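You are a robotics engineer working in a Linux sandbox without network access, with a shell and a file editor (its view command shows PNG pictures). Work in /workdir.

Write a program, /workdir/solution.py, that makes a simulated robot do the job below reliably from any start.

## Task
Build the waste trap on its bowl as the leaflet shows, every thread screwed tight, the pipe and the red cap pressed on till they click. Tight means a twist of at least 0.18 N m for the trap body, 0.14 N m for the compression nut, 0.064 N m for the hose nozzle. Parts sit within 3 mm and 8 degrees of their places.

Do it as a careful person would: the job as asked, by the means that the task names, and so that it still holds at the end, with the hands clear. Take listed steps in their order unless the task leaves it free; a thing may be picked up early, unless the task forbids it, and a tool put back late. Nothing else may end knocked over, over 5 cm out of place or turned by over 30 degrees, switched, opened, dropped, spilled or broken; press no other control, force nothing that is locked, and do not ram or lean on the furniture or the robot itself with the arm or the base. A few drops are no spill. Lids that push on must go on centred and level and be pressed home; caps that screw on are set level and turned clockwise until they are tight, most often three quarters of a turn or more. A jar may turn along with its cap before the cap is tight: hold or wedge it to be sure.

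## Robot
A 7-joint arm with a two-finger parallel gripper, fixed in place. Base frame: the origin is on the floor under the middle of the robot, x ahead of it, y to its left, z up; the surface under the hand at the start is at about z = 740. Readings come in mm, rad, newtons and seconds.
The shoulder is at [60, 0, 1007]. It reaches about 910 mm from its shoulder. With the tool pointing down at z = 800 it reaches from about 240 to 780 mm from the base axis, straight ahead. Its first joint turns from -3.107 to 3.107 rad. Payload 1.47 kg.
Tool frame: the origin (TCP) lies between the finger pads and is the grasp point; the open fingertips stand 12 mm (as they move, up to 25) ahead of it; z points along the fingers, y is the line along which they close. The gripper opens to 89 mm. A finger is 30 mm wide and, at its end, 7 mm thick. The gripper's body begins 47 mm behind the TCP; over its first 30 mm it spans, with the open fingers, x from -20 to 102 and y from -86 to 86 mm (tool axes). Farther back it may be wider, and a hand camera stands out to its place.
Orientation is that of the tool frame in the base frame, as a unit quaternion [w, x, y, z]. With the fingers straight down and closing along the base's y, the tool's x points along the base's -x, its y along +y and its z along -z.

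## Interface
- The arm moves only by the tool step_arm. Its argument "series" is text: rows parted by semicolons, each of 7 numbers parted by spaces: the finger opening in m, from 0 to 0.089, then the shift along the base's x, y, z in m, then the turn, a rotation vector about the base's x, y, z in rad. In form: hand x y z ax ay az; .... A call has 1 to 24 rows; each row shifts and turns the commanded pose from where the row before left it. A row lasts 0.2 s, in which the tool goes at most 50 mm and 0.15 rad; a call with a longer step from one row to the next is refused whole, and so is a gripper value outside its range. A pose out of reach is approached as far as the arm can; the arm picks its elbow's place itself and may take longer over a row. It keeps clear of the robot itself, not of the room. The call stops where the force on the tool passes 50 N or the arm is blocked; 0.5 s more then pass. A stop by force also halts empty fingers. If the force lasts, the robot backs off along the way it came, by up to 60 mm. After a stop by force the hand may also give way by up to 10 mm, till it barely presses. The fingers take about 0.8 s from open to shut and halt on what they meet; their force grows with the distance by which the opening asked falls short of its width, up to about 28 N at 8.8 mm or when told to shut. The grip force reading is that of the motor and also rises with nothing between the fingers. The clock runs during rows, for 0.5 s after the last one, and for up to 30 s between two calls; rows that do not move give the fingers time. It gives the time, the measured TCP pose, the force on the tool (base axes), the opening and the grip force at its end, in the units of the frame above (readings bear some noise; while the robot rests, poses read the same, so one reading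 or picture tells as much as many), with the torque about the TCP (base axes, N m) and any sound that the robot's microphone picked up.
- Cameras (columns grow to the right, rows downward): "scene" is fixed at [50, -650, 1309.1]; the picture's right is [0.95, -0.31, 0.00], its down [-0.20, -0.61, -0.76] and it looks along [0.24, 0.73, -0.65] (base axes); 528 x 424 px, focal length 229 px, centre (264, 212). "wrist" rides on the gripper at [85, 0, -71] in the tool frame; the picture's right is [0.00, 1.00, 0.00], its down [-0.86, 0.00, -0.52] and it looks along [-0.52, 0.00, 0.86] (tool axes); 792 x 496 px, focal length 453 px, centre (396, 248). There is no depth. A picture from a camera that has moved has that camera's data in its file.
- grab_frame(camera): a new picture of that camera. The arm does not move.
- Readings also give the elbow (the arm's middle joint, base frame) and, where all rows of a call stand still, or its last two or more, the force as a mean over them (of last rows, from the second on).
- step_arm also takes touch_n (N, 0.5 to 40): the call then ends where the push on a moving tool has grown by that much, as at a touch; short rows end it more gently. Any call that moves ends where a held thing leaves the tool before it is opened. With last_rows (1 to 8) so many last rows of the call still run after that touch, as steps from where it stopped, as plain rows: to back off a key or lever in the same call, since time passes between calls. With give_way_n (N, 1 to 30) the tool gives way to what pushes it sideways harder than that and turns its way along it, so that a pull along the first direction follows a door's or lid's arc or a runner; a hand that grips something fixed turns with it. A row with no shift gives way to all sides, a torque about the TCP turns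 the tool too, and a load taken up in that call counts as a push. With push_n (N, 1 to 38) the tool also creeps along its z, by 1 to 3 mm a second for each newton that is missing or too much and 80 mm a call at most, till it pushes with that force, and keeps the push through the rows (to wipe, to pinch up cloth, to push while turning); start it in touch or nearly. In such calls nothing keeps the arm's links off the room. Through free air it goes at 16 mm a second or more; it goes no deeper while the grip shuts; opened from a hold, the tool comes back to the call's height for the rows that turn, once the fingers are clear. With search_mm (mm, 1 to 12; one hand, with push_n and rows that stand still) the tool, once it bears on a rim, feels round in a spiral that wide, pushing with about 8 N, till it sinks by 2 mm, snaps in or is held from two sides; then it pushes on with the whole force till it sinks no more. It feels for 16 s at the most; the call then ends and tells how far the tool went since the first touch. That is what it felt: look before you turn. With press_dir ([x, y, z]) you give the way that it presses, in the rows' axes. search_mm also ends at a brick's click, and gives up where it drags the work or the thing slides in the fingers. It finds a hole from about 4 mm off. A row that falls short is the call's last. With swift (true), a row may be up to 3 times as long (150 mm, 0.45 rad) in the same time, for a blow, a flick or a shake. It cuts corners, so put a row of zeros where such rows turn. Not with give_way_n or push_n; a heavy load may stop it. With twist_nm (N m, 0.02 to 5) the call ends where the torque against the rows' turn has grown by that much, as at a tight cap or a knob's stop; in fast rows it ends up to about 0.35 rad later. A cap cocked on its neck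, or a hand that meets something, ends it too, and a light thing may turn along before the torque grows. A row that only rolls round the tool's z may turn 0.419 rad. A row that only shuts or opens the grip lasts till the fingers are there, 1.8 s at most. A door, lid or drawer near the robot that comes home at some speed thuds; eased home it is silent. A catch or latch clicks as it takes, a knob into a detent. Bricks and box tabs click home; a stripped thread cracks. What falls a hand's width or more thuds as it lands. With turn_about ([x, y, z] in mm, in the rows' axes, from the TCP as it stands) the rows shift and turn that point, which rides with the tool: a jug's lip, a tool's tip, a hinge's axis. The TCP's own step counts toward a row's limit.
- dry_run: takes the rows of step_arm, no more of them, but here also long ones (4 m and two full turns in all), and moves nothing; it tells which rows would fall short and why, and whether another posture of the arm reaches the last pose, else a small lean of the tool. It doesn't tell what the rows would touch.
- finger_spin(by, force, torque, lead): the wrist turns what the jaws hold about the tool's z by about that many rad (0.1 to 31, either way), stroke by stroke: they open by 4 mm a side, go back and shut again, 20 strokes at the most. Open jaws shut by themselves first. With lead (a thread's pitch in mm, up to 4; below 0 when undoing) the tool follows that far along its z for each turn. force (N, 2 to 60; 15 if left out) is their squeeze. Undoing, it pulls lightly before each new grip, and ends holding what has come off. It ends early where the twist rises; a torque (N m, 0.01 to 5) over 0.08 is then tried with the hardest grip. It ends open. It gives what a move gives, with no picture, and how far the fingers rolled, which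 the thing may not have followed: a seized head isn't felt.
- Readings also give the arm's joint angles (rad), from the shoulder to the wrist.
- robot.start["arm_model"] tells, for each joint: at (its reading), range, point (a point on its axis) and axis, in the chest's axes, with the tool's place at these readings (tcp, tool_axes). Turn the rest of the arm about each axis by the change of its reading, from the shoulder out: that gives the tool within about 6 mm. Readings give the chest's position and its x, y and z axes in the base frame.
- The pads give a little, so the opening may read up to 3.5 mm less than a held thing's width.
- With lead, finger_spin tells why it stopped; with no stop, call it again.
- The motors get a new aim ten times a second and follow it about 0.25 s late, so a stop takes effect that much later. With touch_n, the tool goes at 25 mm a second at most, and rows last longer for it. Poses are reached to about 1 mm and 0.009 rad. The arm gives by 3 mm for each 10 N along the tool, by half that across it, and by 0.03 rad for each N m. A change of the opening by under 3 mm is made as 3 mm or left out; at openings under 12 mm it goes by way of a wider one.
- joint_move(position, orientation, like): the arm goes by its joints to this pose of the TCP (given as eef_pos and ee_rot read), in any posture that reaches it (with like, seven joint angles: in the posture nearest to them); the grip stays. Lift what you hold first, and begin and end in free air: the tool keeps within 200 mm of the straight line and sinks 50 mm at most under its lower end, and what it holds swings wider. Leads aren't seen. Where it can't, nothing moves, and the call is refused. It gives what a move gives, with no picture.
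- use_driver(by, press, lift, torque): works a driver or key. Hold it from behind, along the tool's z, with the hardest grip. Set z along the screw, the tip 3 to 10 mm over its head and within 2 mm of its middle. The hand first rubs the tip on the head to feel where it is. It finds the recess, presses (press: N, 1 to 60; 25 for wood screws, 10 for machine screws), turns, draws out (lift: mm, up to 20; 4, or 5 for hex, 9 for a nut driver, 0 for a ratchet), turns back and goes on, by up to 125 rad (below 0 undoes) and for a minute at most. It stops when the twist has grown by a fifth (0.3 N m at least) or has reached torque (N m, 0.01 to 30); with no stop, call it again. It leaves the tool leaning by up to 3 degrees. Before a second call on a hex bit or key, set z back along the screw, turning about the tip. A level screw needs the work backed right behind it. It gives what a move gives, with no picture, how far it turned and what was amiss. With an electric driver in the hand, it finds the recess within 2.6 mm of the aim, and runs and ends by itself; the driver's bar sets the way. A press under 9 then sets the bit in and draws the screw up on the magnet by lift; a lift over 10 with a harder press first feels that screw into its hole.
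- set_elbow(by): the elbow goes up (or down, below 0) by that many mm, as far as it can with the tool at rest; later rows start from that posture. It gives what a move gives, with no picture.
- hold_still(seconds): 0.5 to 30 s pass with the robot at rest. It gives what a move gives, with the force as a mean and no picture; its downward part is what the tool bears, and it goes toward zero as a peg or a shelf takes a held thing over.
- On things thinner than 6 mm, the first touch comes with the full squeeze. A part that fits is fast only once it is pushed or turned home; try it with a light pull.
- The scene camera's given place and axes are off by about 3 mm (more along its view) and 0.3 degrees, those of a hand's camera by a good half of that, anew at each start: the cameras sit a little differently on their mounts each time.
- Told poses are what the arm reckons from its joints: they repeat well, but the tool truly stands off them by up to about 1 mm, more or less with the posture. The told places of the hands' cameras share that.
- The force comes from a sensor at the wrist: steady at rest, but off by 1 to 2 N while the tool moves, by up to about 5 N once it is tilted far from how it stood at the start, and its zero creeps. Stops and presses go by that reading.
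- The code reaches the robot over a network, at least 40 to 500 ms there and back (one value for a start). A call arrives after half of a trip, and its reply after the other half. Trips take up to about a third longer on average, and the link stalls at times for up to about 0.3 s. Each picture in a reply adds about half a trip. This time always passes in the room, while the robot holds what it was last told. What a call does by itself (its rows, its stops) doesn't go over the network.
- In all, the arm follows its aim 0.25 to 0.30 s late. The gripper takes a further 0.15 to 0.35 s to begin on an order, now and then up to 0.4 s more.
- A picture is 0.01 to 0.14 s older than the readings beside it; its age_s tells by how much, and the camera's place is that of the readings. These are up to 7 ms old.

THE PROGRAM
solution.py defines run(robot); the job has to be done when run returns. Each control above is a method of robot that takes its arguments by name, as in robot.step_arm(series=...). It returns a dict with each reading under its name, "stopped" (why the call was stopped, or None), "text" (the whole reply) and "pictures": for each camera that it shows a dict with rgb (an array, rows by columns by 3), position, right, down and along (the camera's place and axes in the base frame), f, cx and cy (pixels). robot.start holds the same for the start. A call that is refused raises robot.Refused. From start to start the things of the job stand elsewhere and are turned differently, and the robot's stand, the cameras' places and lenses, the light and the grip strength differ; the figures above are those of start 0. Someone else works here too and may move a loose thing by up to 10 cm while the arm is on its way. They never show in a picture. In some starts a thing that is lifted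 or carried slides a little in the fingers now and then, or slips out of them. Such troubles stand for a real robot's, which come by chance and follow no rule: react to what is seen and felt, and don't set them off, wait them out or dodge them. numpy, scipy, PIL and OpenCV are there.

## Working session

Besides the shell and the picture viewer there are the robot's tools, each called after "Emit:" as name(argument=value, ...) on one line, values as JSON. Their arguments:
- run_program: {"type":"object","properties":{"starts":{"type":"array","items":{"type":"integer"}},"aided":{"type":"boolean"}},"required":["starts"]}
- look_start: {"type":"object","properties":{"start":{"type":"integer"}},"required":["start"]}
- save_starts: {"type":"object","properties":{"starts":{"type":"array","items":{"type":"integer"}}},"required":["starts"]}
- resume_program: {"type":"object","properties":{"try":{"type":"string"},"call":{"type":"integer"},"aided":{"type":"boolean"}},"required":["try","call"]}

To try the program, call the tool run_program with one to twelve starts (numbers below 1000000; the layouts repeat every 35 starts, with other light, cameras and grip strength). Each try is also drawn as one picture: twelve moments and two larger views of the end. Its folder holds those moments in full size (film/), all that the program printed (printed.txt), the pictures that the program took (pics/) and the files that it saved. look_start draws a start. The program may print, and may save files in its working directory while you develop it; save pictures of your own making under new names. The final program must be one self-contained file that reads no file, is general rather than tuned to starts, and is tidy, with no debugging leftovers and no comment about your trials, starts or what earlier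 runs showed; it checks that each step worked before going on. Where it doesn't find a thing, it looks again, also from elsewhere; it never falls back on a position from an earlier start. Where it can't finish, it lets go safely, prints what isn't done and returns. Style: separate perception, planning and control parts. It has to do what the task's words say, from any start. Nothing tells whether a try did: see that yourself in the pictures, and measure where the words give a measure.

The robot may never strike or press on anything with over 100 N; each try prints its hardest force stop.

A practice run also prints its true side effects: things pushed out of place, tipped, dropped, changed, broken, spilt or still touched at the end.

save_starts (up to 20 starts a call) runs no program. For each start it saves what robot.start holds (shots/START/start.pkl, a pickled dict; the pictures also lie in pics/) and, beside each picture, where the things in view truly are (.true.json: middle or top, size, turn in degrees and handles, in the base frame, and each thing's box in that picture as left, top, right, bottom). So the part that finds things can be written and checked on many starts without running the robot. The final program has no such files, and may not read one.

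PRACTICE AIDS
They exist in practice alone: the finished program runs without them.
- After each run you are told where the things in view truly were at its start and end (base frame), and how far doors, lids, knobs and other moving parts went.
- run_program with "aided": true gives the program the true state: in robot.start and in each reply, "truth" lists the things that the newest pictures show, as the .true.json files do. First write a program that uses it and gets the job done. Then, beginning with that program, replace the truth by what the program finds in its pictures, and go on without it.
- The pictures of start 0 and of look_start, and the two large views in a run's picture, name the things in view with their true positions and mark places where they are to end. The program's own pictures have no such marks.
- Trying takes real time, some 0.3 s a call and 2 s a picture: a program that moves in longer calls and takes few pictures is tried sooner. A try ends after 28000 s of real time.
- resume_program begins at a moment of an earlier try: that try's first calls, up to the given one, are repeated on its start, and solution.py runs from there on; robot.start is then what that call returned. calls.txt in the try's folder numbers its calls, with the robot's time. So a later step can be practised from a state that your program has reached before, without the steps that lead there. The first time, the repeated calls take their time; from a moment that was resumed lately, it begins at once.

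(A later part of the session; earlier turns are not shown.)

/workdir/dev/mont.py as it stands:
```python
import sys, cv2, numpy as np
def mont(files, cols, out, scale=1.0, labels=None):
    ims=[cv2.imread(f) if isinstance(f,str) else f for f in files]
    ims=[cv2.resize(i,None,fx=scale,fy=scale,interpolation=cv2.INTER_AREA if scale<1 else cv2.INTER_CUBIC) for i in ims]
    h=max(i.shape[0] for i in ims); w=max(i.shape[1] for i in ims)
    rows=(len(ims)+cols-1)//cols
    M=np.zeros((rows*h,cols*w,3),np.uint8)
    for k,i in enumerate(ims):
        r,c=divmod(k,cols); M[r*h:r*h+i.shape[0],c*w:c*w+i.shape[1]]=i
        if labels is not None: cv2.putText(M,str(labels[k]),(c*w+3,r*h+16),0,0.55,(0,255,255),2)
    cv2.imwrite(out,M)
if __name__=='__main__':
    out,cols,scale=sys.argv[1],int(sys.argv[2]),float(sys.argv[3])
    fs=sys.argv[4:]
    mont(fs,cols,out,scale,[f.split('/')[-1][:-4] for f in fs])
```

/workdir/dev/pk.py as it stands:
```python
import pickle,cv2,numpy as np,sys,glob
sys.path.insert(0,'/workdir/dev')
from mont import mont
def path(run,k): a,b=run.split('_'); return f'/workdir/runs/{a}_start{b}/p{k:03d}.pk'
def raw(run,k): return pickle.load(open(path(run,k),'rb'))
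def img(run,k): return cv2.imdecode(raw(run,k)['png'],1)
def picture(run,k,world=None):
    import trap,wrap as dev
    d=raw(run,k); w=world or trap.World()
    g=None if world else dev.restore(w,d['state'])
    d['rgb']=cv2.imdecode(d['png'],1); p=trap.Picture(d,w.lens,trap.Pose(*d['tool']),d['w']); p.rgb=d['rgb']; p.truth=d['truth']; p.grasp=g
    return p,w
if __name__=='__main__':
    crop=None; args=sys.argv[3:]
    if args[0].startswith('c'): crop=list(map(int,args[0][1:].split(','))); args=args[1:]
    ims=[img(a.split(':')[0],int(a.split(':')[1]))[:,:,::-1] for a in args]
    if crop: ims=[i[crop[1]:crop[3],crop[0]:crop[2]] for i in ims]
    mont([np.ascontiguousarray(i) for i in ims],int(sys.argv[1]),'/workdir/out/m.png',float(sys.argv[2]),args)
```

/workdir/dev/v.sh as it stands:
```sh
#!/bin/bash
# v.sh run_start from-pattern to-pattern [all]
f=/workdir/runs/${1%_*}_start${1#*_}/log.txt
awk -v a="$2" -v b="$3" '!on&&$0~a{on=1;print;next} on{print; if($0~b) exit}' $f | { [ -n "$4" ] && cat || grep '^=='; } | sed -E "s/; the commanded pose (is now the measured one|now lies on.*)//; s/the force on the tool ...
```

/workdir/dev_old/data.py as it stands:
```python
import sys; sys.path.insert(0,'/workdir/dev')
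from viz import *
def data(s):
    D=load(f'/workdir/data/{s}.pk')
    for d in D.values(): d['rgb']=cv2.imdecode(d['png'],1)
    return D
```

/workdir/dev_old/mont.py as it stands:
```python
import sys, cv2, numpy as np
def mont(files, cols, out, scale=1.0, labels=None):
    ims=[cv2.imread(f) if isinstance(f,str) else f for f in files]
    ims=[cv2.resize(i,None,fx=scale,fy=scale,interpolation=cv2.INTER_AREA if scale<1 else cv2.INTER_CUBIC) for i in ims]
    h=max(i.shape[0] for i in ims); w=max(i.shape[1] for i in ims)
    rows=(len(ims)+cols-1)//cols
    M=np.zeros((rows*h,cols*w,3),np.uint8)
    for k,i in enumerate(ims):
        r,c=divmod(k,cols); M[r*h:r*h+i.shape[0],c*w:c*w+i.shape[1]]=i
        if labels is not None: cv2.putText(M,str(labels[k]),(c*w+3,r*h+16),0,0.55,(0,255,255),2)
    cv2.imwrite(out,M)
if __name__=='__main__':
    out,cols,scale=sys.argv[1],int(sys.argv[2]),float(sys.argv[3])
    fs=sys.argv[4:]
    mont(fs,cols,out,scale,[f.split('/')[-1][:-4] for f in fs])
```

View /workdir/out/m.png

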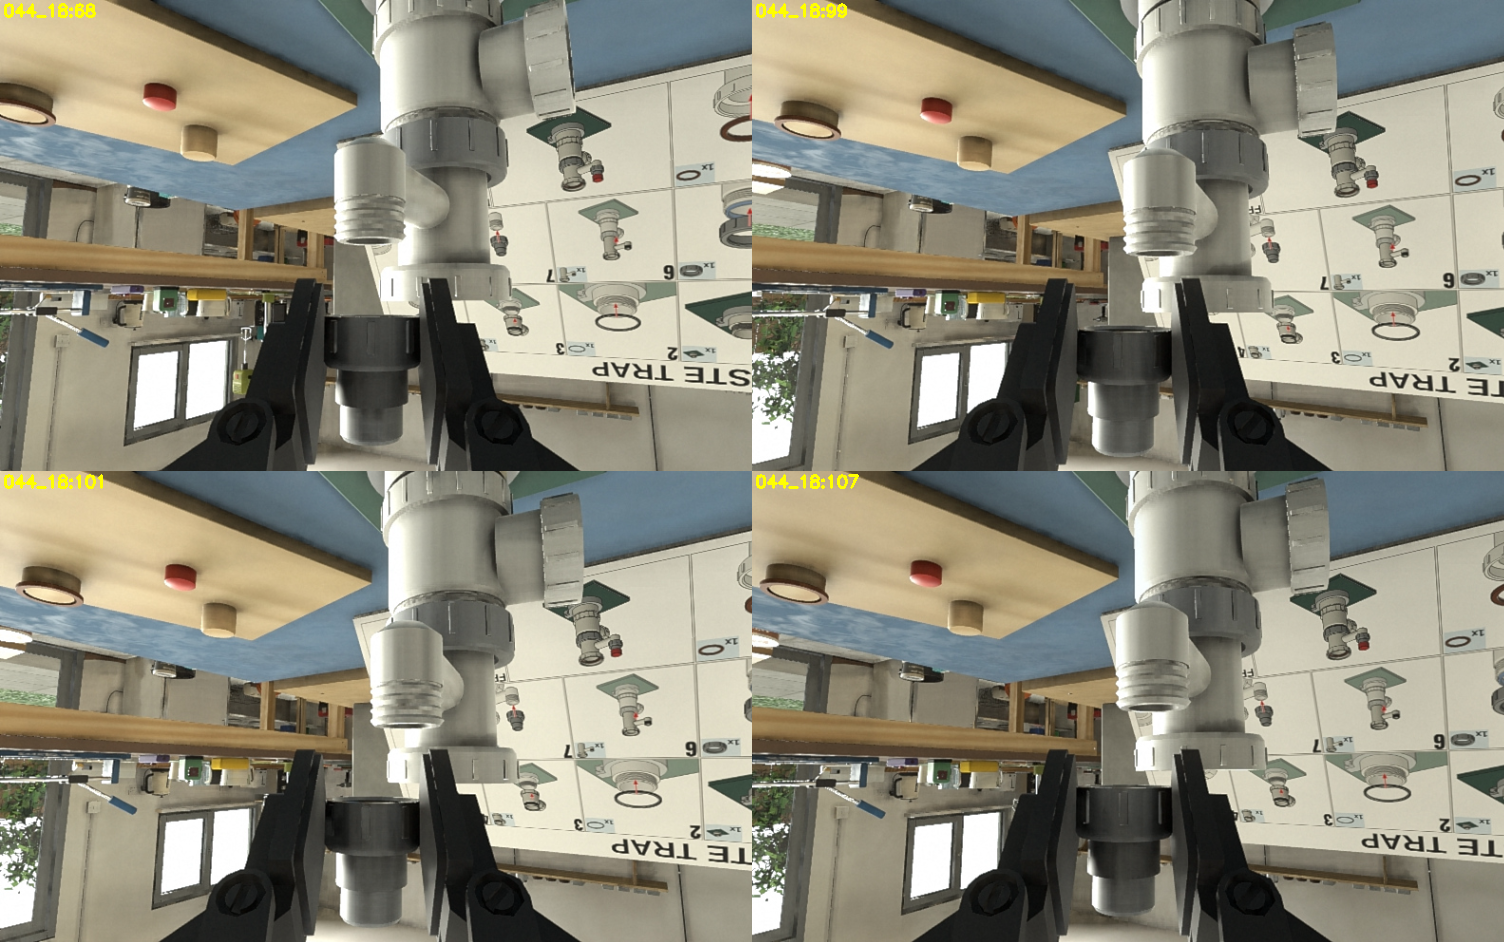

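```bash
cd /workdir; W=175 dev/v.sh 044_21 '= red cap' '= flat washer' | grep -v -E 'carry|find_loose|^= hover\(' | head -80
```

```text
= ======== red cap call 405 cpu 115
= search(red cap [pic63 pic64]) -> S(<[422.1 191.6 753.7] t180.0 y50.9> o0.95 s0.56 m1.40) mid[422.1 191.6 747.2] true@0:[422.0, 192.0, 746.0] t180 y111.0 z[740.0, 753.0]
= transfer() -> T(G(w24/38 <[-6.1 -0. 18.2] t48.0 y-32.4>) rest <[509.9 183.8 765.7] t102.0 y103.9>) 
= pick(G(w24/38 <[-6.1 -0. 18.2] t48.0 y-32.4>)) #414 t=867
= recheck(red cap pic65) -> <[421.9 190.7 755.4] t179.0 y50.9> mid[422. 190.7 748.9] true@0:[422.0, 192.0, 746.0] t180 y111.0 z[740.0, 753.0]
= close_on() -> None 
= read_hold() -> <[-3.7 -0.1 16.1] t45.2 y-33.4> true@0:[422.0, 191.0, 771.0] t180 y110.0 z[765.0, 778.0]
= put_down(<[509.9 183.8 765.7] t102.0 y103.9>) #425 t=883
= read_hold() -> <[-10.1 -0. 22.5] t50.8 y-37.8> true@0:[500.0, 175.0, 794.0] t98 y128.0 z[779.0, 808.0]
= touch_down() -> -3.27 
= search(red cap [pic68 pic69]) -> S(<[495.1 166.7 765.2] t180.0 y-178.9> o0.99 s0.64 m1.52) mid[495.1 166.7 758.7] true@0:[495.0, 167.0, 758.0] t180 y137.0 z[752.0, 765.0]
= transfer() -> T(G(w24/38 <[-5.5 -0. 19. ] t58.0 y-145.6>) rest <[511. 181.9 765.5] t102.0 y139.8>) 
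= pick(G(w24/38 <[-5.5 -0. 19. ] t58.0 y-145.6>)) #443 t=912
= recheck(red cap pic70) -> <[495.6 166.1 764.4] t179.0 y-178.9> mid[495.7 166. 757.9] true@0:[495.0, 167.0, 758.0] t180 y137.0 z[752.0, 765.0]
= close_on() -> None 
= read_hold() -> <[-11.7 -0. 22.5] t43.0 y-153.4> true@0:[495.0, 167.0, 783.0] t180 y137.0 z[777.0, 790.0]
= put_down(<[511. 181.9 765.5] t102.0 y139.8>) #456 t=930
= read_hold() -> <[-12.3 -0. 22.6] t43.0 y-153.4> true@0:[511.0, 181.0, 796.0] t86 y108.0 z[779.0, 812.0]
= touch_down() -> 0.0855 
= search(red cap [pic73 pic74]) -> S(<[519. 184.3 765.9] t97.2 y127.7> o0.93 s0.51 m1.14) mid[512.9 182.5 765.1] true@0:[512.0, 183.0, 764.0] t90 y102.0 z[750.0, 778.0]
= transfer() -> T(G(w24/38 <[-2.2 0. 23.7] t140.0 y-23.3>) rest None) 
= pick(G(w24/38 <[-2.2 0. 23.7] t140.0 y-23.3>)) #474 t=960
= recheck(red cap pic75) -> <[518.7 183.6 765.6] t96.8 y126.2> mid[512.5 181.8 764.8] true@0:[512.0, 183.0, 764.0] t90 y102.0 z[750.0, 778.0]
= close_on() -> None 
= read_hold() -> <[-2.5 -0.6 25.1] t139.7 y-23.4> true@0:[511.0, 182.0, 788.0] t89 y104.0 z[774.0, 802.0]
= set_on() #487 t=978
= read_hold() -> <[-6.6 -0.6 29. ] t140.1 y-23.4> true@0:[336.0, 376.0, 956.0] t8 y119.0 z[947.0, 964.0]
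= track_stand() -> True <[320. 313.9 740.5] t0.0 y-107.0>true@0:[319.0, 313.0, 770.0] t0 y-107.0 z[740.0, 801.0]
= read_hold() -> <[-6.5 -0.6 29.1] t139.8 y-23.4> true@0:[340.0, 381.0, 956.0] t7 y149.0 z[948.0, 965.0]
= track_stand() -> True <[319.3 313.6 740.5] t0.0 y-106.9>true@0:[319.0, 313.0, 770.0] t0 y-107.0 z[740.0, 801.0]
= hover -> <[336.3 377.4 915.5] t0.0 y90.1> 
= touch_down() -> -2.64 
= press() -> 7.32 
= read_hold() -> <[-7.9 -0.6 30.5] t140.3 y-23.4> true@0:[341.0, 378.0, 956.0] t8 y104.0 z[947.0, 964.0]
= track_stand() -> True <[320. 313.6 740.6] t0.0 y-107.2>true@0:[319.0, 313.0, 770.0] t0 y-107.0 z[740.0, 801.0]
= hover -> <[337.3 377.3 915.6] t0.0 y44.8> 
= touch_down() -> -2.79 
= press() -> 7.15 
= read_hold() -> <[-6. -0.7 28.1] t141.8 y-23.6> true@0:[343.0, 379.0, 956.0] t7 y104.0 z[947.0, 964.0]
= track_stand() -> True <[319.8 313.6 740.6] t0.0 y-107.2>true@0:[319.0, 313.0, 770.0] t0 y-107.0 z[740.0, 801.0]
= hover -> <[337.2 377.3 915.6] t0.0 y44.8> 
= touch_down() -> -2.4 
= press() -> 7.27 
= set_on SETBACK it does not go on
= recover() #524 t=1044
= put_down(<[511. 181.8 765.5] t102.0 y141.0>) #524 t=1044
= read_hold() -> <[-4.2 -0.7 26.1] t143.3 y-23.6> true@0:[503.0, 178.0, 797.0] t96 y110.0 z[782.0, 812.0]
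= touch_down() -> -4.49 
= search(red cap [pic82 pic83]) -> S(<[511.4 182.7 764.8] t91.6 y115.3> o0.96 s0.58 m1.16) mid[505.3 180.4 764.7] true@0:[505.0, 180.0, 764.0] t90 y109.0 z[750.0, 778.0]
= transfer() -> T(G(w24/38 <[-4.6 0. 22.7] t150.0 y-22.5>) rest None) 
= pick(G(w24/38 <[-4.6 0. 22.7] t150.0 y-22.5>)) #545 t=1089
= recheck(red cap pic84) -> <[511.9 181.6 764.2] t91.5 y113.9> mid[505.7 179.4 764.1] true@0:[505.0, 180.0, 764.0] t90 y109.0 z[750.0, 778.0]
= close_on() -> None 
= read_hold() -> <[-6.7 0.3 25.1] t149.5 y-22.4> true@0:[505.0, 180.0, 788.0] t90 y109.0 z[774.0, 802.0]
= set_on() #558 t=1108
= read_hold() -> <[-7.2 0.3 25.4] t149.7 y-22.5> true@0:[338.0, 378.0, 955.0] t2 y134.0 z[948.0, 962.0]
= track_stand() -> True <[319.4 313.2 740.1] t0.0 y-106.8>true@0:[319.0, 313.0, 770.0] t0 y-107.0 z[740.0, 801.0]
= hover -> <[336.3 377. 915.1] t0.0 y75.2> 
= touch_down() -> -1.51 
= press() -> 7.75 
= read_hold() -> <[-7.6 0.2 25.8] t150.0 y-22.6> true@0:[337.0, 379.0, 954.0] t2 y134.0 z[947.0, 961.0]
= track_stand() -> True <[319.1 313. 739.9] t0.0 y-106.8>true@0:[319.0, 313.0, 770.0] t0 y-107.0 z[740.0, 801.0]
= hover -> <[335.9 376.8 914.9] t0.0 y75.2> 
= touch_down() -> -1.46 
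= press() -> 6.85 
= read_hold() -> <[-7.9 0.1 25.9] t149.9 y-22.5> true@0:[338.0, 379.0, 954.0] t2 y134.0 z[947.0, 961.0]
= track_stand() -> True <[319. 312.9 739.8] t0.0 y-106.8>true@0:[319.0, 313.0, 770.0] t0 y-107.0 z[740.0, 801.0]
= hover -> <[335.8 376.7 914.8] t0.0 y75.2> 
= touch_down() -> -1.34 
= press() -> 6.82 
= set_on SETBACK it does not go on
= recover() #592 t=1166
= put_down(<[505.1 179.7 752.1] t0.5 y59.8>) #592 t=1166
= read_hold() -> <[-7.1 0.1 24. ] t154.5 y-23.6> true@0:[507.0, 181.0, 789.0] t2 y118.0 z[782.0, 796.0]
= touch_down() -> 6.42 
= search(red cap [pic90 pic91]) -> S(<[502.3 179.9 752.3] t0.0 y59.1> o0.99 s0.58 m1.36) mid[502.3 179.9 758.8] true@0:[502.0, 180.0, 758.0] t0 y116.0 z[752.0, 765.0]
= transfer() -> T(G(w24/38 <[-7.5 0. 26.5] t180.0 y-111.9>) rest None) 
= pick(G(w24/38 <[-7.5 0. 26.5] t180.0 y-111.9>)) #609 t=1200
= recheck(red cap pic92) -> <[502.1 180.3 752.1] t0.0 y59.1> mid[502.1 180.3 758.6] true@0:[502.0, 180.0, 758.0] t0 y116.0 z[752.0, 765.0]
= close_on() -> None 
```

```bash
cd /workdir; W=175 dev/v.sh 044_19 '= pick' '= END' | grep -v -E 'carry|^= hover\(' | head -60; grep -E '^#(5[0-9]|6[0-2]) ' runs/044_start19/log.txt | cut -c1-200
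```

```text
= pick(G(w10/15 <[-0. 21.2 34.8] t158.0 y28.2>)) #43 t=77
= recheck(sealing ring pic14) -> <[540.6 352.9 767.2] t0.0 y-4.9> mid[540.8 352.9 769.2] true@0:[540.0, 353.0, 768.0] t0 y-82.0 z[766.0, 770.0]
= close_on() -> None 
= read_hold() -> <[0.9 21.2 35.4] t155.1 y27.3> true@0:[540.0, 352.0, 790.0] t4 y-82.0 z[785.0, 794.0]
= set_on() #56 t=97
= hover SETBACK it has left the fingers
= set_on SETBACK it has left the fingers
= recover() #58 t=109
= inspect(sealing ring) #60 t=112
= track_stand() -> True <[496.9 141.7 740.6] t0.0 y64.0>true@0:[496.0, 142.0, 770.0] t0 y64.0 z[740.0, 801.0]
= read_on_trap() -> None true@0:[517.0, 164.0, 788.0] t46 y-91.0 z[759.0, 818.0]
= find_loose(sealing ring) #69 t=121
= search(sealing ring [pic18 pic19]) -> None true@0:[517.0, 164.0, 788.0] t46 y-91.0 z[759.0, 818.0]
= search(sealing ring [pic20 pic21]) -> None true@0:[517.0, 164.0, 788.0] t46 y-91.0 z[759.0, 818.0]
= survey() #86 t=140
= read_layout([pic22 pic23 pic24 pic25 ..] 88.7) -> True cpu4
= search(inlet pipe [pic22 pic23 pic24 pic25 ..]) -> S(<[628.4 -186.3 772.8] t76.9 y38.9> o0.98 s0.56 m1.20) mid[621.7 -135.5 775.9] true@0:[622.0, -135.0, 774.0] t77 y-141.0 
= search(trap body [pic22 pic23 pic24 pic25 ..]) -> S(<[676.8 512.8 753.2] t0.0 y35.0> o0.95 s0.51 m1.33) mid[687.5 520.3 788.2] true@0:[687.0, 521.0, 787.0] t0 y-55.0 z[752.0
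= search(nut [pic22 pic23 pic24 pic25 ..]) -> S(<[450.6 451.2 752.2] t22.1 y-12.2> o0.82 s0.47 m1.11) mid[447.4 450.5 760.6] true@0:[447.0, 451.0, 758.0] t21 y-123.0 z[735.0, 
= search(hose nozzle [pic22 pic23 pic24 pic25 ..]) -> S(<[577.4 -295.4 757.1] t102.8 y29.6> o0.94 s0.55 m1.18) mid[583.9 -310.6 753.4] true@0:[584.0, -310.0, 753.0] t104 y10.0
= search(red cap [pic22 pic23 pic24 pic25 ..]) -> S(<[570. -102.7 752.1] t0.0 y-6.6> o0.93 s0.65 m1.29) mid[570. -102.7 758.6] true@0:[570.0, -102.0, 759.0] t0 y144.0 z[752.0,
= search(sealing ring [pic22 pic23 pic24 pic25 ..]) -> None true@0:[517.0, 164.0, 788.0] t46 y-91.0 z[759.0, 818.0]
= search(flat washer [pic22 pic23 pic24 pic25 ..]) -> S(<[536.3 -216.5 766.3] t0.0 y-12.2> o0.87 s0.63 m1.26) mid[536.3 -216.5 768.3] true@0:[536.0, -217.0, 768.0] t0 y-71.0 z
= search(washer [pic22 pic23 pic24 pic25 ..]) -> S(<[526.6 450.3 768.9] t0.5 y-3.4> o0.94 s0.55 m1.38) mid[526.6 450.3 772.4] true@0:[526.0, 451.0, 769.0] t0 y-82.0 z[766.0, 7
= survey() #119 t=175
= read_layout([pic33 pic34 pic35 pic36 ..] 88.7) -> True cpu4
= search(inlet pipe [pic33 pic34 pic35 pic36 ..]) -> S(<[628.7 -186.8 771.6] t77.1 y38.9> o0.98 s0.53 m1.18) mid[622. -136. 774.6] true@0:[622.0, -135.0, 774.0] t77 y-141.0 z[
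= search(trap body [pic33 pic34 pic35 pic36 ..]) -> S(<[676.9 513.1 752.6] t0.0 y34.8> o0.95 s0.51 m1.33) mid[687.6 520.5 787.6] true@0:[687.0, 521.0, 787.0] t0 y-55.0 z[752.0
= search(nut [pic33 pic34 pic35 pic36 ..]) -> S(<[451.4 451.2 753.1] t25.7 y-8.1> o0.78 s0.47 m1.04) mid[447.8 449.8 761.3] true@0:[447.0, 451.0, 758.0] t21 y-123.0 z[735.0, 7
= search(hose nozzle [pic33 pic34 pic35 pic36 ..]) -> S(<[577. -295.7 758.2] t102.5 y29.0> o0.95 s0.55 m1.20) mid[583.3 -311. 754.6] true@0:[584.0, -310.0, 753.0] t104 y10.0 z
= search(red cap [pic33 pic34 pic35 pic36 ..]) -> S(<[570.1 -102.5 752.1] t0.0 y5.7> o0.97 s0.70 m1.19) mid[570.1 -102.5 758.6] true@0:[570.0, -102.0, 759.0] t0 y144.0 z[752.0
= search(sealing ring [pic33 pic34 pic35 pic36 ..]) -> None true@0:[517.0, 164.0, 788.0] t46 y-91.0 z[759.0, 818.0]
= search(flat washer [pic33 pic34 pic35 pic36 ..]) -> S(<[536.1 -216.8 766.6] t0.0 y-3.3> o0.86 s0.62 m1.26) mid[536.1 -216.8 768.6] true@0:[536.0, -217.0, 768.0] t0 y-71.0 z[
= search(washer [pic33 pic34 pic35 pic36 ..]) -> S(<[527.1 450.2 767.2] t0.0 y-14.1> o0.92 s0.53 m1.40) mid[527.1 450.2 770.7] true@0:[526.0, 451.0, 769.0] t0 y-82.0 z[766.0, 
= find_loose SETBACK it is not to be seen
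= recover() #152 t=240
= inspect(sealing ring) #154 t=272
= track_stand() -> True <[497.2 141.8 740.8] t0.0 y63.9>true@0:[496.0, 142.0, 770.0] t0 y64.0 z[740.0, 801.0]
= read_on_trap() -> None true@0:[517.0, 164.0, 788.0] t46 y-91.0 z[759.0, 818.0]
= find_loose(sealing ring) #161 t=279
= search(sealing ring [pic46 pic47]) -> None true@0:[517.0, 164.0, 788.0] t46 y-91.0 z[759.0, 818.0]
= search(sealing ring [pic48 pic49]) -> None true@0:[517.0, 164.0, 788.0] t46 y-91.0 z[759.0, 818.0]
= survey() #178 t=298
= read_layout([pic50 pic51 pic52 pic53 ..] 88.7) -> True cpu4
= search(inlet pipe [pic50 pic51 pic52 pic53 ..]) -> S(<[628.3 -186.2 773. ] t77.0 y38.9> o0.98 s0.56 m1.20) mid[621.7 -135.4 776. ] true@0:[622.0, -135.0, 774.0] t77 y-141.0 
= search(trap body [pic50 pic51 pic52 pic53 ..]) -> S(<[676.8 513. 753. ] t0.0 y34.8> o0.96 s0.52 m1.34) mid[687.5 520.4 788. ] true@0:[687.0, 521.0, 787.0] t0 y-55.0 z[752.0,
= search(nut [pic50 pic51 pic52 pic53 ..]) -> S(<[450.6 450.8 753. ] t22.3 y-11.9> o0.81 s0.49 m1.11) mid[447.4 450.1 761.4] true@0:[447.0, 451.0, 758.0] t21 y-123.0 z[735.0, 
= search(hose nozzle [pic50 pic51 pic52 pic53 ..]) -> S(<[577.3 -295.7 756. ] t102.9 y29.0> o0.93 s0.57 m1.18) mid[583.7 -311. 752.2] true@0:[584.0, -310.0, 753.0] t104 y10.0 
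= search(red cap [pic50 pic51 pic52 pic53 ..]) -> S(<[570.8 -104.1 751.7] t14.9 y0.4> o0.94 s0.56 m1.03) mid[570.1 -102.5 758. ] true@0:[570.0, -102.0, 759.0] t0 y144.0 z[752.
= search(sealing ring [pic50 pic51 pic52 pic53 ..]) -> None true@0:[517.0, 164.0, 788.0] t46 y-91.0 z[759.0, 818.0]
= search(flat washer [pic50 pic51 pic52 pic53 ..]) -> S(<[536.2 -216.4 766.1] t0.0 y2.3> o0.85 s0.63 m1.26) mid[536.2 -216.4 768.1] true@0:[536.0, -217.0, 768.0] t0 y-71.0 z[7
= search(washer [pic50 pic51 pic52 pic53 ..]) -> S(<[526.9 450.7 767.3] t0.0 y4.2> o0.92 s0.52 m1.35) mid[526.9 450.7 770.8] true@0:[526.0, 451.0, 769.0] t0 y-82.0 z[766.0, 77
= ABORT
= END t=338 cpu=167
#50 step_9 {'touch_n': 6} p=[526.8 381.8 799.3] tl=22.1 j7=0.54 F=[-0.1  0.  -0.1] T=[0.0, -0.02, 0.0] w=15.2/15 ff=0.1 
#51 step_15 {'touch_n': 1.5} p=[526.7 382.2 789. ] tl=22.0 j7=0.55 F=[0.  0.  0.1] T=[-0.01, -0.04, -0.01] w=15.2/15 ff=0.6 ['stopped in row 15: the force on the tool changed by as much as was ask']
#52 step_1  p=[527.1 382.4 790.3] tl=22.2 j7=0.55 F=[-0.4 -0.5  1.4] T=[-0.09, -0.11, 0.0] w=7.1/4 ff=21.7 
#53 step_4  p=[526.3 382.4 803.8] tl=22.1 j7=0.55 F=[-0.5  0.  -0.3] T=[-0.01, -0.09, 0.02] w=7.1/4 ff=20.3 
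#54 step_1  p=[526.1 382.4 813.5] tl=22.1 j7=0.54 F=[-0.4  0.  -0.6] T=[-0.04, -0.06, 0.01] w=7.1/4 ff=20.6 
#55 step_1  p=[526.4 382.5 813.8] tl=22.1 j7=0.54 F=[-0.3  0.1 -0.2] T=[-0.03, -0.06, 0.01] w=7.1/4 ff=20.3 
#57 step_14 {'touch_n': 8} p=[507.7 182.4 848.6] tl=24.5 j7=0.84 F=[-0.6 -0.2 -0.4] T=[0.0, -0.07, 0.02] w=3.1/4 ff=0.1 ['stopped in row 13: the held thing left the tool; the commanded pose is']
#58 step_4  p=[507.7 182.5 848.8] tl=24.5 j7=0.84 F=[-0.5 -0.1 -0.3] T=[-0.01, -0.05, 0.01] w=3.1/4 ff=0.1 
#59 step_3  p=[508.4 187.3 859.4] tl=24.5 j7=0.83 F=[-0.4 -0.1 -0.2] T=[-0.01, -0.05, 0.0] w=3.1/4 ff=0.1 
#60 step_2  p=[509.1 198.9 885.1] tl=24.5 j7=0.83 F=[-0.7 -0.2 -0.4] T=[0.0, -0.1, 0.02] w=3.1/4 ff=0.0 
#61 step_1  p=[509.5 199.  885.4] tl=24.5 j7=0.83 F=[-0.4 -0.2 -0.3] T=[0.01, -0.05, 0.0] w=88.7/89 ff=0.0 
#62 joint  p=[509.5 199.1 952.1] tl=24.5 j7=0.79 F=[-0.5 -0.3 -0.6] T=[0.0, -0.06, 0.01] w=88.7/89 ff=0.1 
```

```bash
cd /workdir; python3 dev/pk.py 2 0.95 044_19:15 044_19:16 044_19:17 044_19:18; W=175 dev/v.sh 044_24 '= flat washer call' '= END' | grep -v -E 'carry|^= hover\(' | head -50; grep -E '^#(49[0-9]|50[0-2]|52[0-9]|53[0-2]) ' runs/044_start24/log.txt | cut -c1-210
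```

```text
= ======== flat washer call 478 cpu 113
= find_loose(flat washer) #478 t=990
= search(flat washer [pic71 pic72]) -> S(<[555. 175.7 766.3] t0.0 y0.5> o0.90 s0.76 m1.44) mid[555. 175.7 768.3] true@0:[555.0, 177.0, 768.0] t0 y-42.0 z[766.0, 770.0]
= find_loose -> <[555. 175.7 766.3] t0.0 y0.5> 
= transfer() -> T(G(w46/60 <[0. 0. 23.2] t180.0 y15.0>) rest None) 
= pick(G(w46/60 <[0. 0. 23.2] t180.0 y15.0>)) #487 t=1004
= recheck(flat washer pic73) -> <[555. 175.8 766.3] t0.0 y0.5> mid[555. 175.8 768.3] true@0:[555.0, 177.0, 768.0] t0 y-42.0 z[766.0, 770.0]
= close_on() -> None 
= read_hold() -> <[0.4 0.2 22.2] t179.6 y15.2> true@0:[555.0, 177.0, 793.0] t0 y-35.0 z[791.0, 795.0]
= set_on() #498 t=1020
= hover SETBACK it has left the fingers
= set_on SETBACK it has left the fingers
= recover() #500 t=1030
= find_loose(flat washer) #502 t=1033
= search(flat washer [pic75 pic76]) -> S(<[538.6 338.7 752.3] t0.0 y2.3> o0.84 s0.78 m1.56) mid[538.6 338.7 754.3] true@0:[538.0, 340.0, 754.0] t0 y-15.0 z[752.0, 756.0]
= find_loose -> <[538.6 338.7 752.3] t0.0 y2.3> 
= transfer() -> T(G(w46/60 <[0. 0. 23.2] t180.0 y30.0>) rest None) 
= pick(G(w46/60 <[0. 0. 23.2] t180.0 y30.0>)) #511 t=1042
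= recheck(flat washer pic77) -> <[538.8 339. 752.5] t0.0 y2.3> mid[538.8 339. 754.5] true@0:[538.0, 340.0, 754.0] t0 y-15.0 z[752.0, 756.0]
= close_on SETBACK the fingers missed it
= pick SETBACK the fingers missed it
= recover() #523 t=1060
= find_loose(flat washer) #525 t=1062
= search(flat washer [pic78 pic79]) -> S(<[539.2 338.5 752.3] t0.0 y3.4> o0.85 s0.80 m1.59) mid[539.2 338.5 754.3] true@0:[538.0, 339.0, 754.0] t0 y-15.0 z[752.0, 756.0]
= find_loose -> <[539.2 338.5 752.3] t0.0 y3.4> 
= transfer() -> T(G(w46/60 <[0. 0. 23.2] t180.0 y60.0>) rest None) 
= pick(G(w46/60 <[0. 0. 23.2] t180.0 y60.0>)) #534 t=1071
= recheck(flat washer pic80) -> <[538.9 338.3 752.5] t0.0 y3.4> mid[538.9 338.3 754.5] true@0:[538.0, 339.0, 754.0] t0 y-15.0 z[752.0, 756.0]
= close_on SETBACK the fingers missed it
= pick SETBACK the fingers missed it
= recover() #546 t=1088
= find_loose(flat washer) #548 t=1091
= search(flat washer [pic81 pic82]) -> S(<[538.7 338.3 752.4] t0.0 y0.0> o0.83 s0.78 m1.54) mid[538.7 338.3 754.4] true@0:[538.0, 339.0, 754.0] t0 y-12.0 z[752.0, 756.0]
= find_loose -> <[538.7 338.3 752.4] t0.0 y0.0> 
= transfer() -> T(G(w46/60 <[0. 0. 23.2] t180.0 y-0.0>) rest None) 
= pick(G(w46/60 <[0. 0. 23.2] t180.0 y-0.0>)) #557 t=1100
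= recheck(flat washer pic83) -> <[538.9 338.5 752.6] t0.0 y0.0> mid[538.9 338.5 754.6] true@0:[538.0, 339.0, 754.0] t0 y-12.0 z[752.0, 756.0]
= close_on SETBACK the fingers missed it
= pick SETBACK the fingers missed it
= recover() #569 t=1118
= find_loose(flat washer) #571 t=1121
= search(flat washer [pic84 pic85]) -> S(<[538.6 338.4 752.4] t0.0 y4.6> o0.86 s0.80 m1.58) mid[538.6 338.4 754.4] true@0:[538.0, 339.0, 754.0] t0 y-12.0 z[752.0, 756.0]
= find_loose -> <[538.6 338.4 752.4] t0.0 y4.6> 
= transfer() -> T(G(w46/60 <[-0. 0. 23.2] t180.0 y90.0>) rest None) 
= pick(G(w46/60 <[-0. 0. 23.2] t180.0 y90.0>)) #580 t=1131
= recheck(flat washer pic86) -> <[538.4 338.4 752.6] t0.0 y4.6> mid[538.4 338.4 754.6] true@0:[538.0, 339.0, 754.0] t0 y-12.0 z[752.0, 756.0]
= close_on SETBACK the fingers missed it
= pick SETBACK the fingers missed it
= recover() #592 t=1148
= find_loose(flat washer) #594 t=1151
#490 step_1  p=[555.2 176.1 840.3] tl=0.1 j7=0.08 F=[0.1 1.1 0.7] T=[-0.19, 0.05, 0.0] w=60.1/60 ff=0.0 
#492 step_9 {'touch_n': 6} p=[555.3 176.4 800. ] tl=0.1 j7=0.08 F=[0.4 1.2 0.4] T=[-0.18, 0.08, -0.01] w=60.1/60 ff=0.1 
#493 step_6 {'touch_n': 4} p=[555.1 176.1 789.4] tl=0.1 j7=0.08 F=[0.2 1.1 0.5] T=[-0.17, 0.05, -0.01] w=60.1/60 ff=0.0 
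#494 step_1  p=[555.1 176.5 789.5] tl=0.1 j7=0.08 F=[0.2 1.  0.8] T=[-0.15, 0.08, 0.0] w=46.5/40 ff=21.6 
#495 step_4  p=[554.4 176.5 804.4] tl=0.1 j7=0.08 F=[0.1 0.9 0.3] T=[-0.14, 0.03, -0.01] w=45.6/40 ff=17.1 
#496 step_1  p=[554.8 176.2 814.3] tl=0.1 j7=0.08 F=[0.3 1.1 0.8] T=[-0.17, 0.06, -0.02] w=45.6/40 ff=17.0 
#497 step_1  p=[555.  176.3 814.5] tl=0.1 j7=0.08 F=[0.3 1.1 0.6] T=[-0.17, 0.04, -0.02] w=45.6/40 ff=16.7 
#499 step_22 {'touch_n': 8} p=[530.1 352.9 795.7] tl=0.2 j7=0.16 F=[0.2 0.8 0.4] T=[-0.12, 0.03, 0.0] w=38.8/40 ff=0.0 ['stopped in row 9: the held thing left the tool; the commanded pose is ']
#500 step_4  p=[530.1 352.8 795.6] tl=0.2 j7=0.16 F=[0.3 0.9 0.5] T=[-0.12, 0.04, 0.0] w=38.8/40 ff=0.0 
#501 step_4  p=[530.  352.7 807.9] tl=0.2 j7=0.15 F=[0.4 1.1 0.5] T=[-0.18, 0.07, 0.0] w=38.8/40 ff=0.0 
#502 step_2  p=[530.1 352.8 835.7] tl=0.2 j7=0.15 F=[-0.1  0.6  0.7] T=[-0.09, 0.01, -0.01] w=38.8/40 ff=0.0 
#520 step_1  p=[539.2 339.1 776.6] tl=0.1 j7=0.04 F=[0.  1.2 1.4] T=[-0.15, 0.09, -0.03] w=40.3/40 ff=0.9 
#521 step_1  p=[539.1 338.9 775.3] tl=0.1 j7=0.04 F=[0.2 1.  1.1] T=[-0.15, 0.06, 0.0] w=59.2/60 ff=0.1 
#522 step_4  p=[538.9 338.9 788. ] tl=0.1 j7=0.04 F=[0.3 1.2 0.7] T=[-0.19, 0.07, 0.0] w=59.2/60 ff=0.0 
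#523 step_2  p=[538.9 339.1 826.4] tl=0.1 j7=0.04 F=[0.1 1.  0.8] T=[-0.17, 0.03, -0.01] w=59.2/60 ff=0.1 
#524 step_4  p=[539.2 339.2 838. ] tl=0.1 j7=0.05 F=[-0.2  1.1  0.3] T=[-0.17, -0.02, -0.02] w=59.2/60 ff=0.0 
#525 step_2  p=[538.6 338.8 866.2] tl=0.1 j7=0.05 F=[0.  1.3 0.6] T=[-0.21, 0.02, 0.0] w=59.2/60 ff=0.1 
#526 step_1  p=[538.5 338.7 866. ] tl=0.1 j7=0.05 F=[0.2 1.1 0.6] T=[-0.17, 0.05, 0.0] w=88.7/89 ff=0.0 
#527 joint  p=[553.3 349.1 910.1] tl=1.0 j7=0.00 F=[-0.1  1.4  0.7] T=[-0.22, 0.01, -0.01] w=88.7/89 ff=0.0 
#528 step_1  p=[553.3 349.3 910.4] tl=1.0 j7=0.00 F=[0.1 1.1 0.6] T=[-0.17, 0.04, -0.01] w=88.7/89 ff=0.0 
#530 joint  p=[552.9 349.8 970.5] tl=1.0 j7=0.01 F=[0.6 1.2 1. ] T=[-0.2, 0.12, -0.01] w=88.7/89 ff=0.3 
#531 joint  p=[492.1 371.7 985.2] tl=16.2 j7=-0.90 F=[0.  1.1 1. ] T=[-0.16, 0.06, -0.06] w=88.7/89 ff=0.1 
#532 joint  p=[492.7 371.3 900.3] tl=16.2 j7=-0.83 F=[-0.2  1.1  0.5] T=[-0.17, 0.0, -0.04] w=88.7/89 ff=0.1 
```

View /workdir/out/m.png

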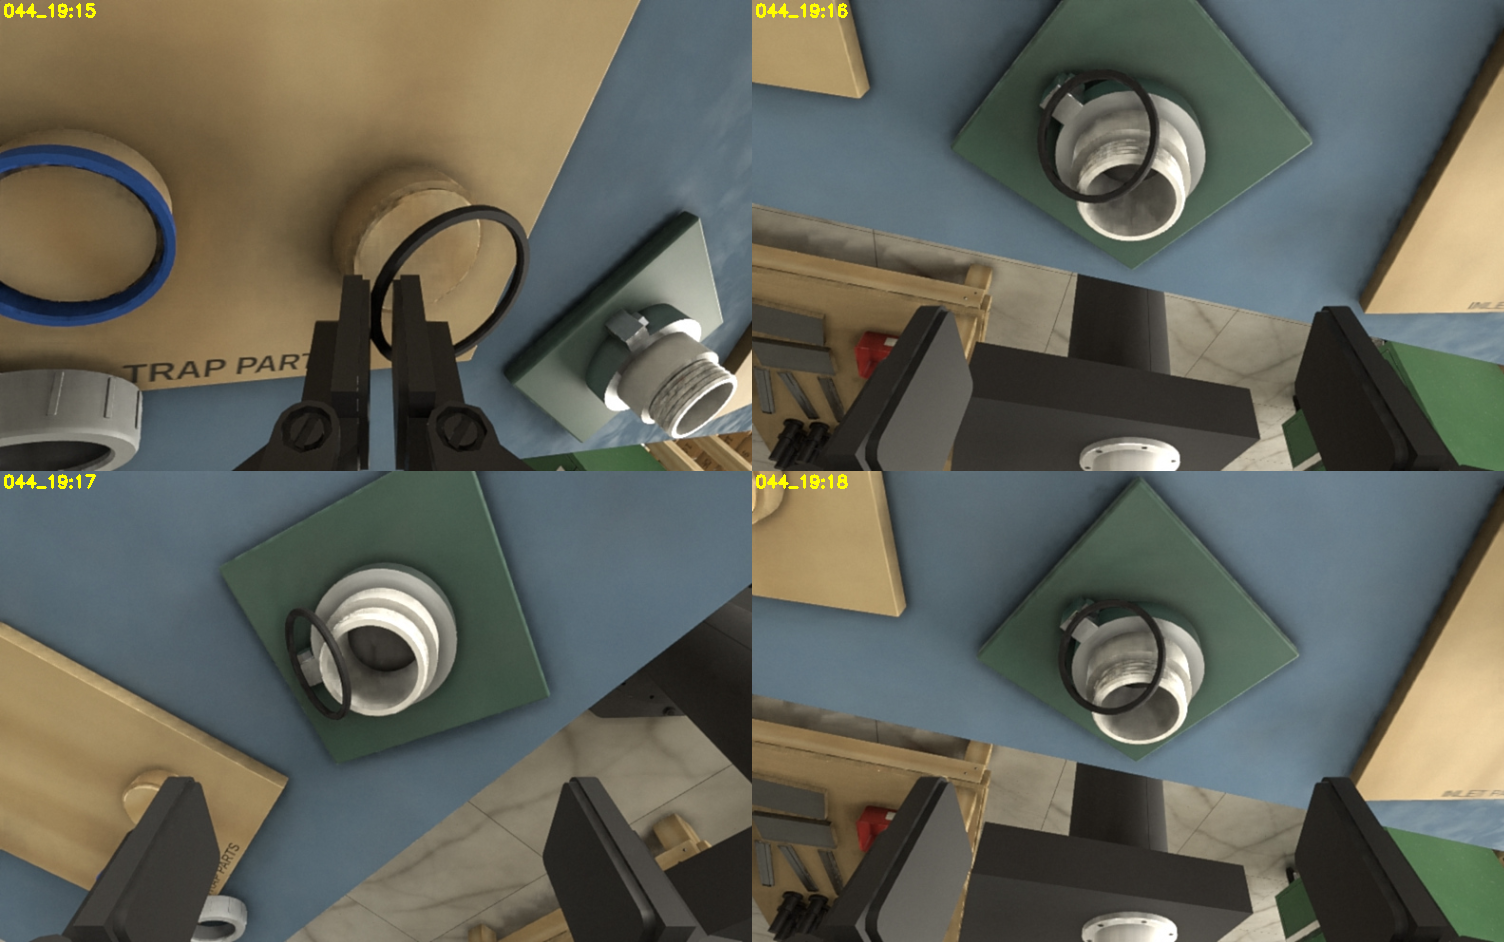

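```bash
cd /workdir; python3 dev/yw.py 044 2>&1 | cut -c1-220; python3 dev/yw.py 037 2>&1 | cut -c1-220; cat dev/yw.py; cat /tmp/t4.py; cat dev/ed.py dev/smoke.py
```

```text
18 stand 43 43 | body 5 5 1 1 -9 | nut -74 -74 -74 | pipe 1 -9 | nozzle 122
19 stand 64 64 | body  | nut  | pipe  | nozzle 
20 stand -133 -138 | body 1 1 -4 -4 | nut -71 -70 | pipe 5 | nozzle 
21 stand -105 -107 | body 6 6 1 1 2 2 2 | nut -171 -171 -172 -172 -172 | pipe 2 2 2 2 | nozzle 120 120 120
22 stand -86 -86 | body 5 5 0 0 0 0 0 | nut -40 -40 -40 -40 -40 | pipe 0 0 0 0 | nozzle 138 138 138
23 stand -158 -165 | body 5 5 0 0 0 0 0 | nut -145 -145 -145 -145 -145 | pipe -3 -3 -3 -3 | nozzle 111 111 111
24 stand 81 81 | body 5 5 1 1 2 2 2 | nut 73 73 72 72 72 | pipe 2 2 2 2 | nozzle 53 53 53
25 stand -146 -145 | body 6 6 1 1 1 1 1 | nut 167 167 168 168 168 | pipe -2 -2 -2 -2 | nozzle -142 -142 -142
27 stand 115 113 | body 6 6 0 0 0 0 0 | nut -13 -13 -13 -13 -13 | pipe -1 -1 -1 -1 | nozzle 0 0 0
28 stand 154 147 | body 4 4 0 0 0 0 0 | nut -131 -131 -131 -131 -131 | pipe 0 0 0 0 | nozzle 16 16 16
8 stand 7 7 | body 5 5 3 3 3 3 3 | nut 154 154 154 154 154 | pipe -2 -2 -2 -2 | nozzle 0 0 0
9 stand 144 144 | body 6 6 2 3 2 2 2 | nut -29 -30 -30 -30 -30 | pipe -2 -2 -2 -2 | nozzle 155 155 155
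11 stand 94 94 | body 6 6 4 4 4 4 7 | nut -18 -18 -18 -18 -18 | pipe 0 0 0 3 | nozzle 26 26 26
12 stand 170 170 | body 2 2 0 0 -1 -1 -1 | nut -87 -87 -87 -87 -87 | pipe 0 0 0 0 | nozzle -114 -114 -114
13 stand 37 37 | body 5 5 2 2 2 2 2 | nut -87 -87 -87 -87 -87 | pipe -1 -2 -1 -1 | nozzle 37 36 36
14 stand -49 -49 | body 6 6 3 3 3 3 2 | nut 162 162 162 162 161 | pipe 1 1 1 0 | nozzle 98 98 98
15 stand 61 61 | body 4 4 2 3 2 2 2 | nut 50 49 49 49 49 | pipe -1 -1 -1 -1 | nozzle 58 58 58
16 stand 156 156 | body 5 6 0 0 0 0 0 | nut -108 -108 -108 -108 -108 | pipe -2 -2 -2 -2 | nozzle -136 -136 -136
17 stand -96 -96 | body 7 7 4 4 4 4 4 | nut 19 19 19 19 19 | pipe 0 0 0 0 | nozzle 136 136 136
28 stand 154 154 | body 164 | nut  | pipe  | nozzle 
"""true relative yaws after each part: stand, body-stand, nut-body, pipe-stand, nozzle-pipe"""
import pickle,glob,sys
W=lambda a:(a+180)%360-180
for dd in sorted(glob.glob(f'/workdir/runs/{sys.argv[1]}_start*'),key=lambda d:int(d.split('start')[1])):
    rows=[];last=None
    def row(d,n):
        y=lambda k:d[k]['yaw'] if k in d else 0
        s=y('trap bowl stand'); return (s,W(y('trap body')-s) if n>=2 else None,W(y('compression nut')-y('trap body')) if n>=4 else None,W(y('inlet pipe')-s) if n>=5 else None,W(y('hose nozzle')-y('inlet pipe')) if n>=6 else None)
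    for f in sorted(glob.glob(dd+'/p*.pk')):
        r=pickle.load(open(f,'rb')); d=r['truth']; n=len(r['state']['built'])
        if n!=last and last is not None: rows.append(row(pd,n))
        last=n; pd=d
    rows.append(row(pd,n+1))
    print(dd.split('start')[1],' | '.join(k+' '+' '.join(f'{r[i]:.0f}' for r in (rows if i else rows[:1]+rows[-1:]) if r[i] is not None) for i,k in enumerate(('stand','body','nut','pipe','nozzle'))))
import sys; sys.path.insert(0,'/workdir/dev')
from data import *
for s in [int(a) for a in sys.argv[1:]]:
    w,ch=world_of(s); w.left={}; pl=Planner(ch,w); o=f'{s:2d}'
    for part in PARTS:
        t0=time.process_time(); o+=f' |{part.name[-4:]}'
        if part not in w.loose: o+=' unseen'
        else:
          for k in range(4):
            v=pl.views(w.loose[part].apply(part.shape.middle),250,part)
            if not v: o+=' NOVIEW'; break
            pose=w.loose[part]; t=pl.transfer(part,pose,v[-1][1])
            if t is None: o+=f' FAIL(t{np.degrees(pose.tilt):.0f})'; break
            a=t.grasp.tool(pose); end=t.rest if t.rest is not None else pl.over_seat(t.grasp); b=t.grasp.tool(end)
            tl=lambda T: np.degrees(angle_between(T.axis,-UP))*np.sign(T.R[2,0]+1e-3)
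            if t.rest is not None or abs(tl(a))>5 and not part.ring: o+=f" {np.degrees(pose.tilt):.0f}>{np.degrees(end.tilt):.0f}({tl(a):.0f},{tl(b):.0f})"
            del w.loose[part]
            A,B=a.shifted(25*UP),b.shifted((30 if t.rest is not None else part.mouth+HOVER)*UP)
            qa=ch.solve(Pose.stack([A]),ch.solve(Pose.stack([a.backed(50)]))[0][0])[0][0]; qb=ch.solve(Pose.stack([B]))[0][0]
            way=pl.low_way(A,qa,B,qb,t.grasp)
            if way is None: o+=' NOLOW'+('' if pl.route(qa,qb,0,t.grasp) else ' NOROUTE')
            if t.rest is None: break
            w.loose[part]=t.rest
        w.loose.pop(part,None); w.built[part]=part.seat
        if time.process_time()-t0>8: o+=f' {time.process_time()-t0:.0f}s'
    print(o.replace(' |ring |',' |').replace('|sher ','').replace('|body |','|').replace('| nut |','|').replace('|zzle |','|'),flush=True)
D='/workdir/dev/src/'
import glob
def F(k): return k if '/' in k else glob.glob(D+k+'_*.py')[0]
def sub(f,a,b):
    f=F(f); s=open(f).read(); assert s.count(a)==1,(f,s.count(a),a); open(f,'w').write(s.replace(a,b))
def between(f,a,b,new):
    f=F(f); s=open(f).read(); i=s.index(a); j=s.index(b,i) if b else len(s); open(f,'w').write(s[:i]+new+s[j:])
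"""runs solution.py against a stub that replays nothing: only catches start-up errors"""
import os,sys,pickle,runpy,shutil,traceback
os.makedirs('/tmp/smoke_start8',exist_ok=True); os.chdir('/tmp/smoke_start8')
for f in os.listdir('.'): os.remove(f)
class Done(BaseException): pass
class R:
    class Refused(Exception): pass
    start=pickle.load(open('/workdir/shots/8/start.pkl','rb')); n=0
    def __getattr__(self,name):
        def f(**k):
            R.n+=1
            if R.n>4: raise Done
            return dict(R.start,stopped=None,text='')
        return f
try: runpy.run_path('/workdir/solution.py')['run'](R())
except Done: print('smoke ok')
if os.path.exists('log.txt'): print(open('log.txt').read()[-600:])
```

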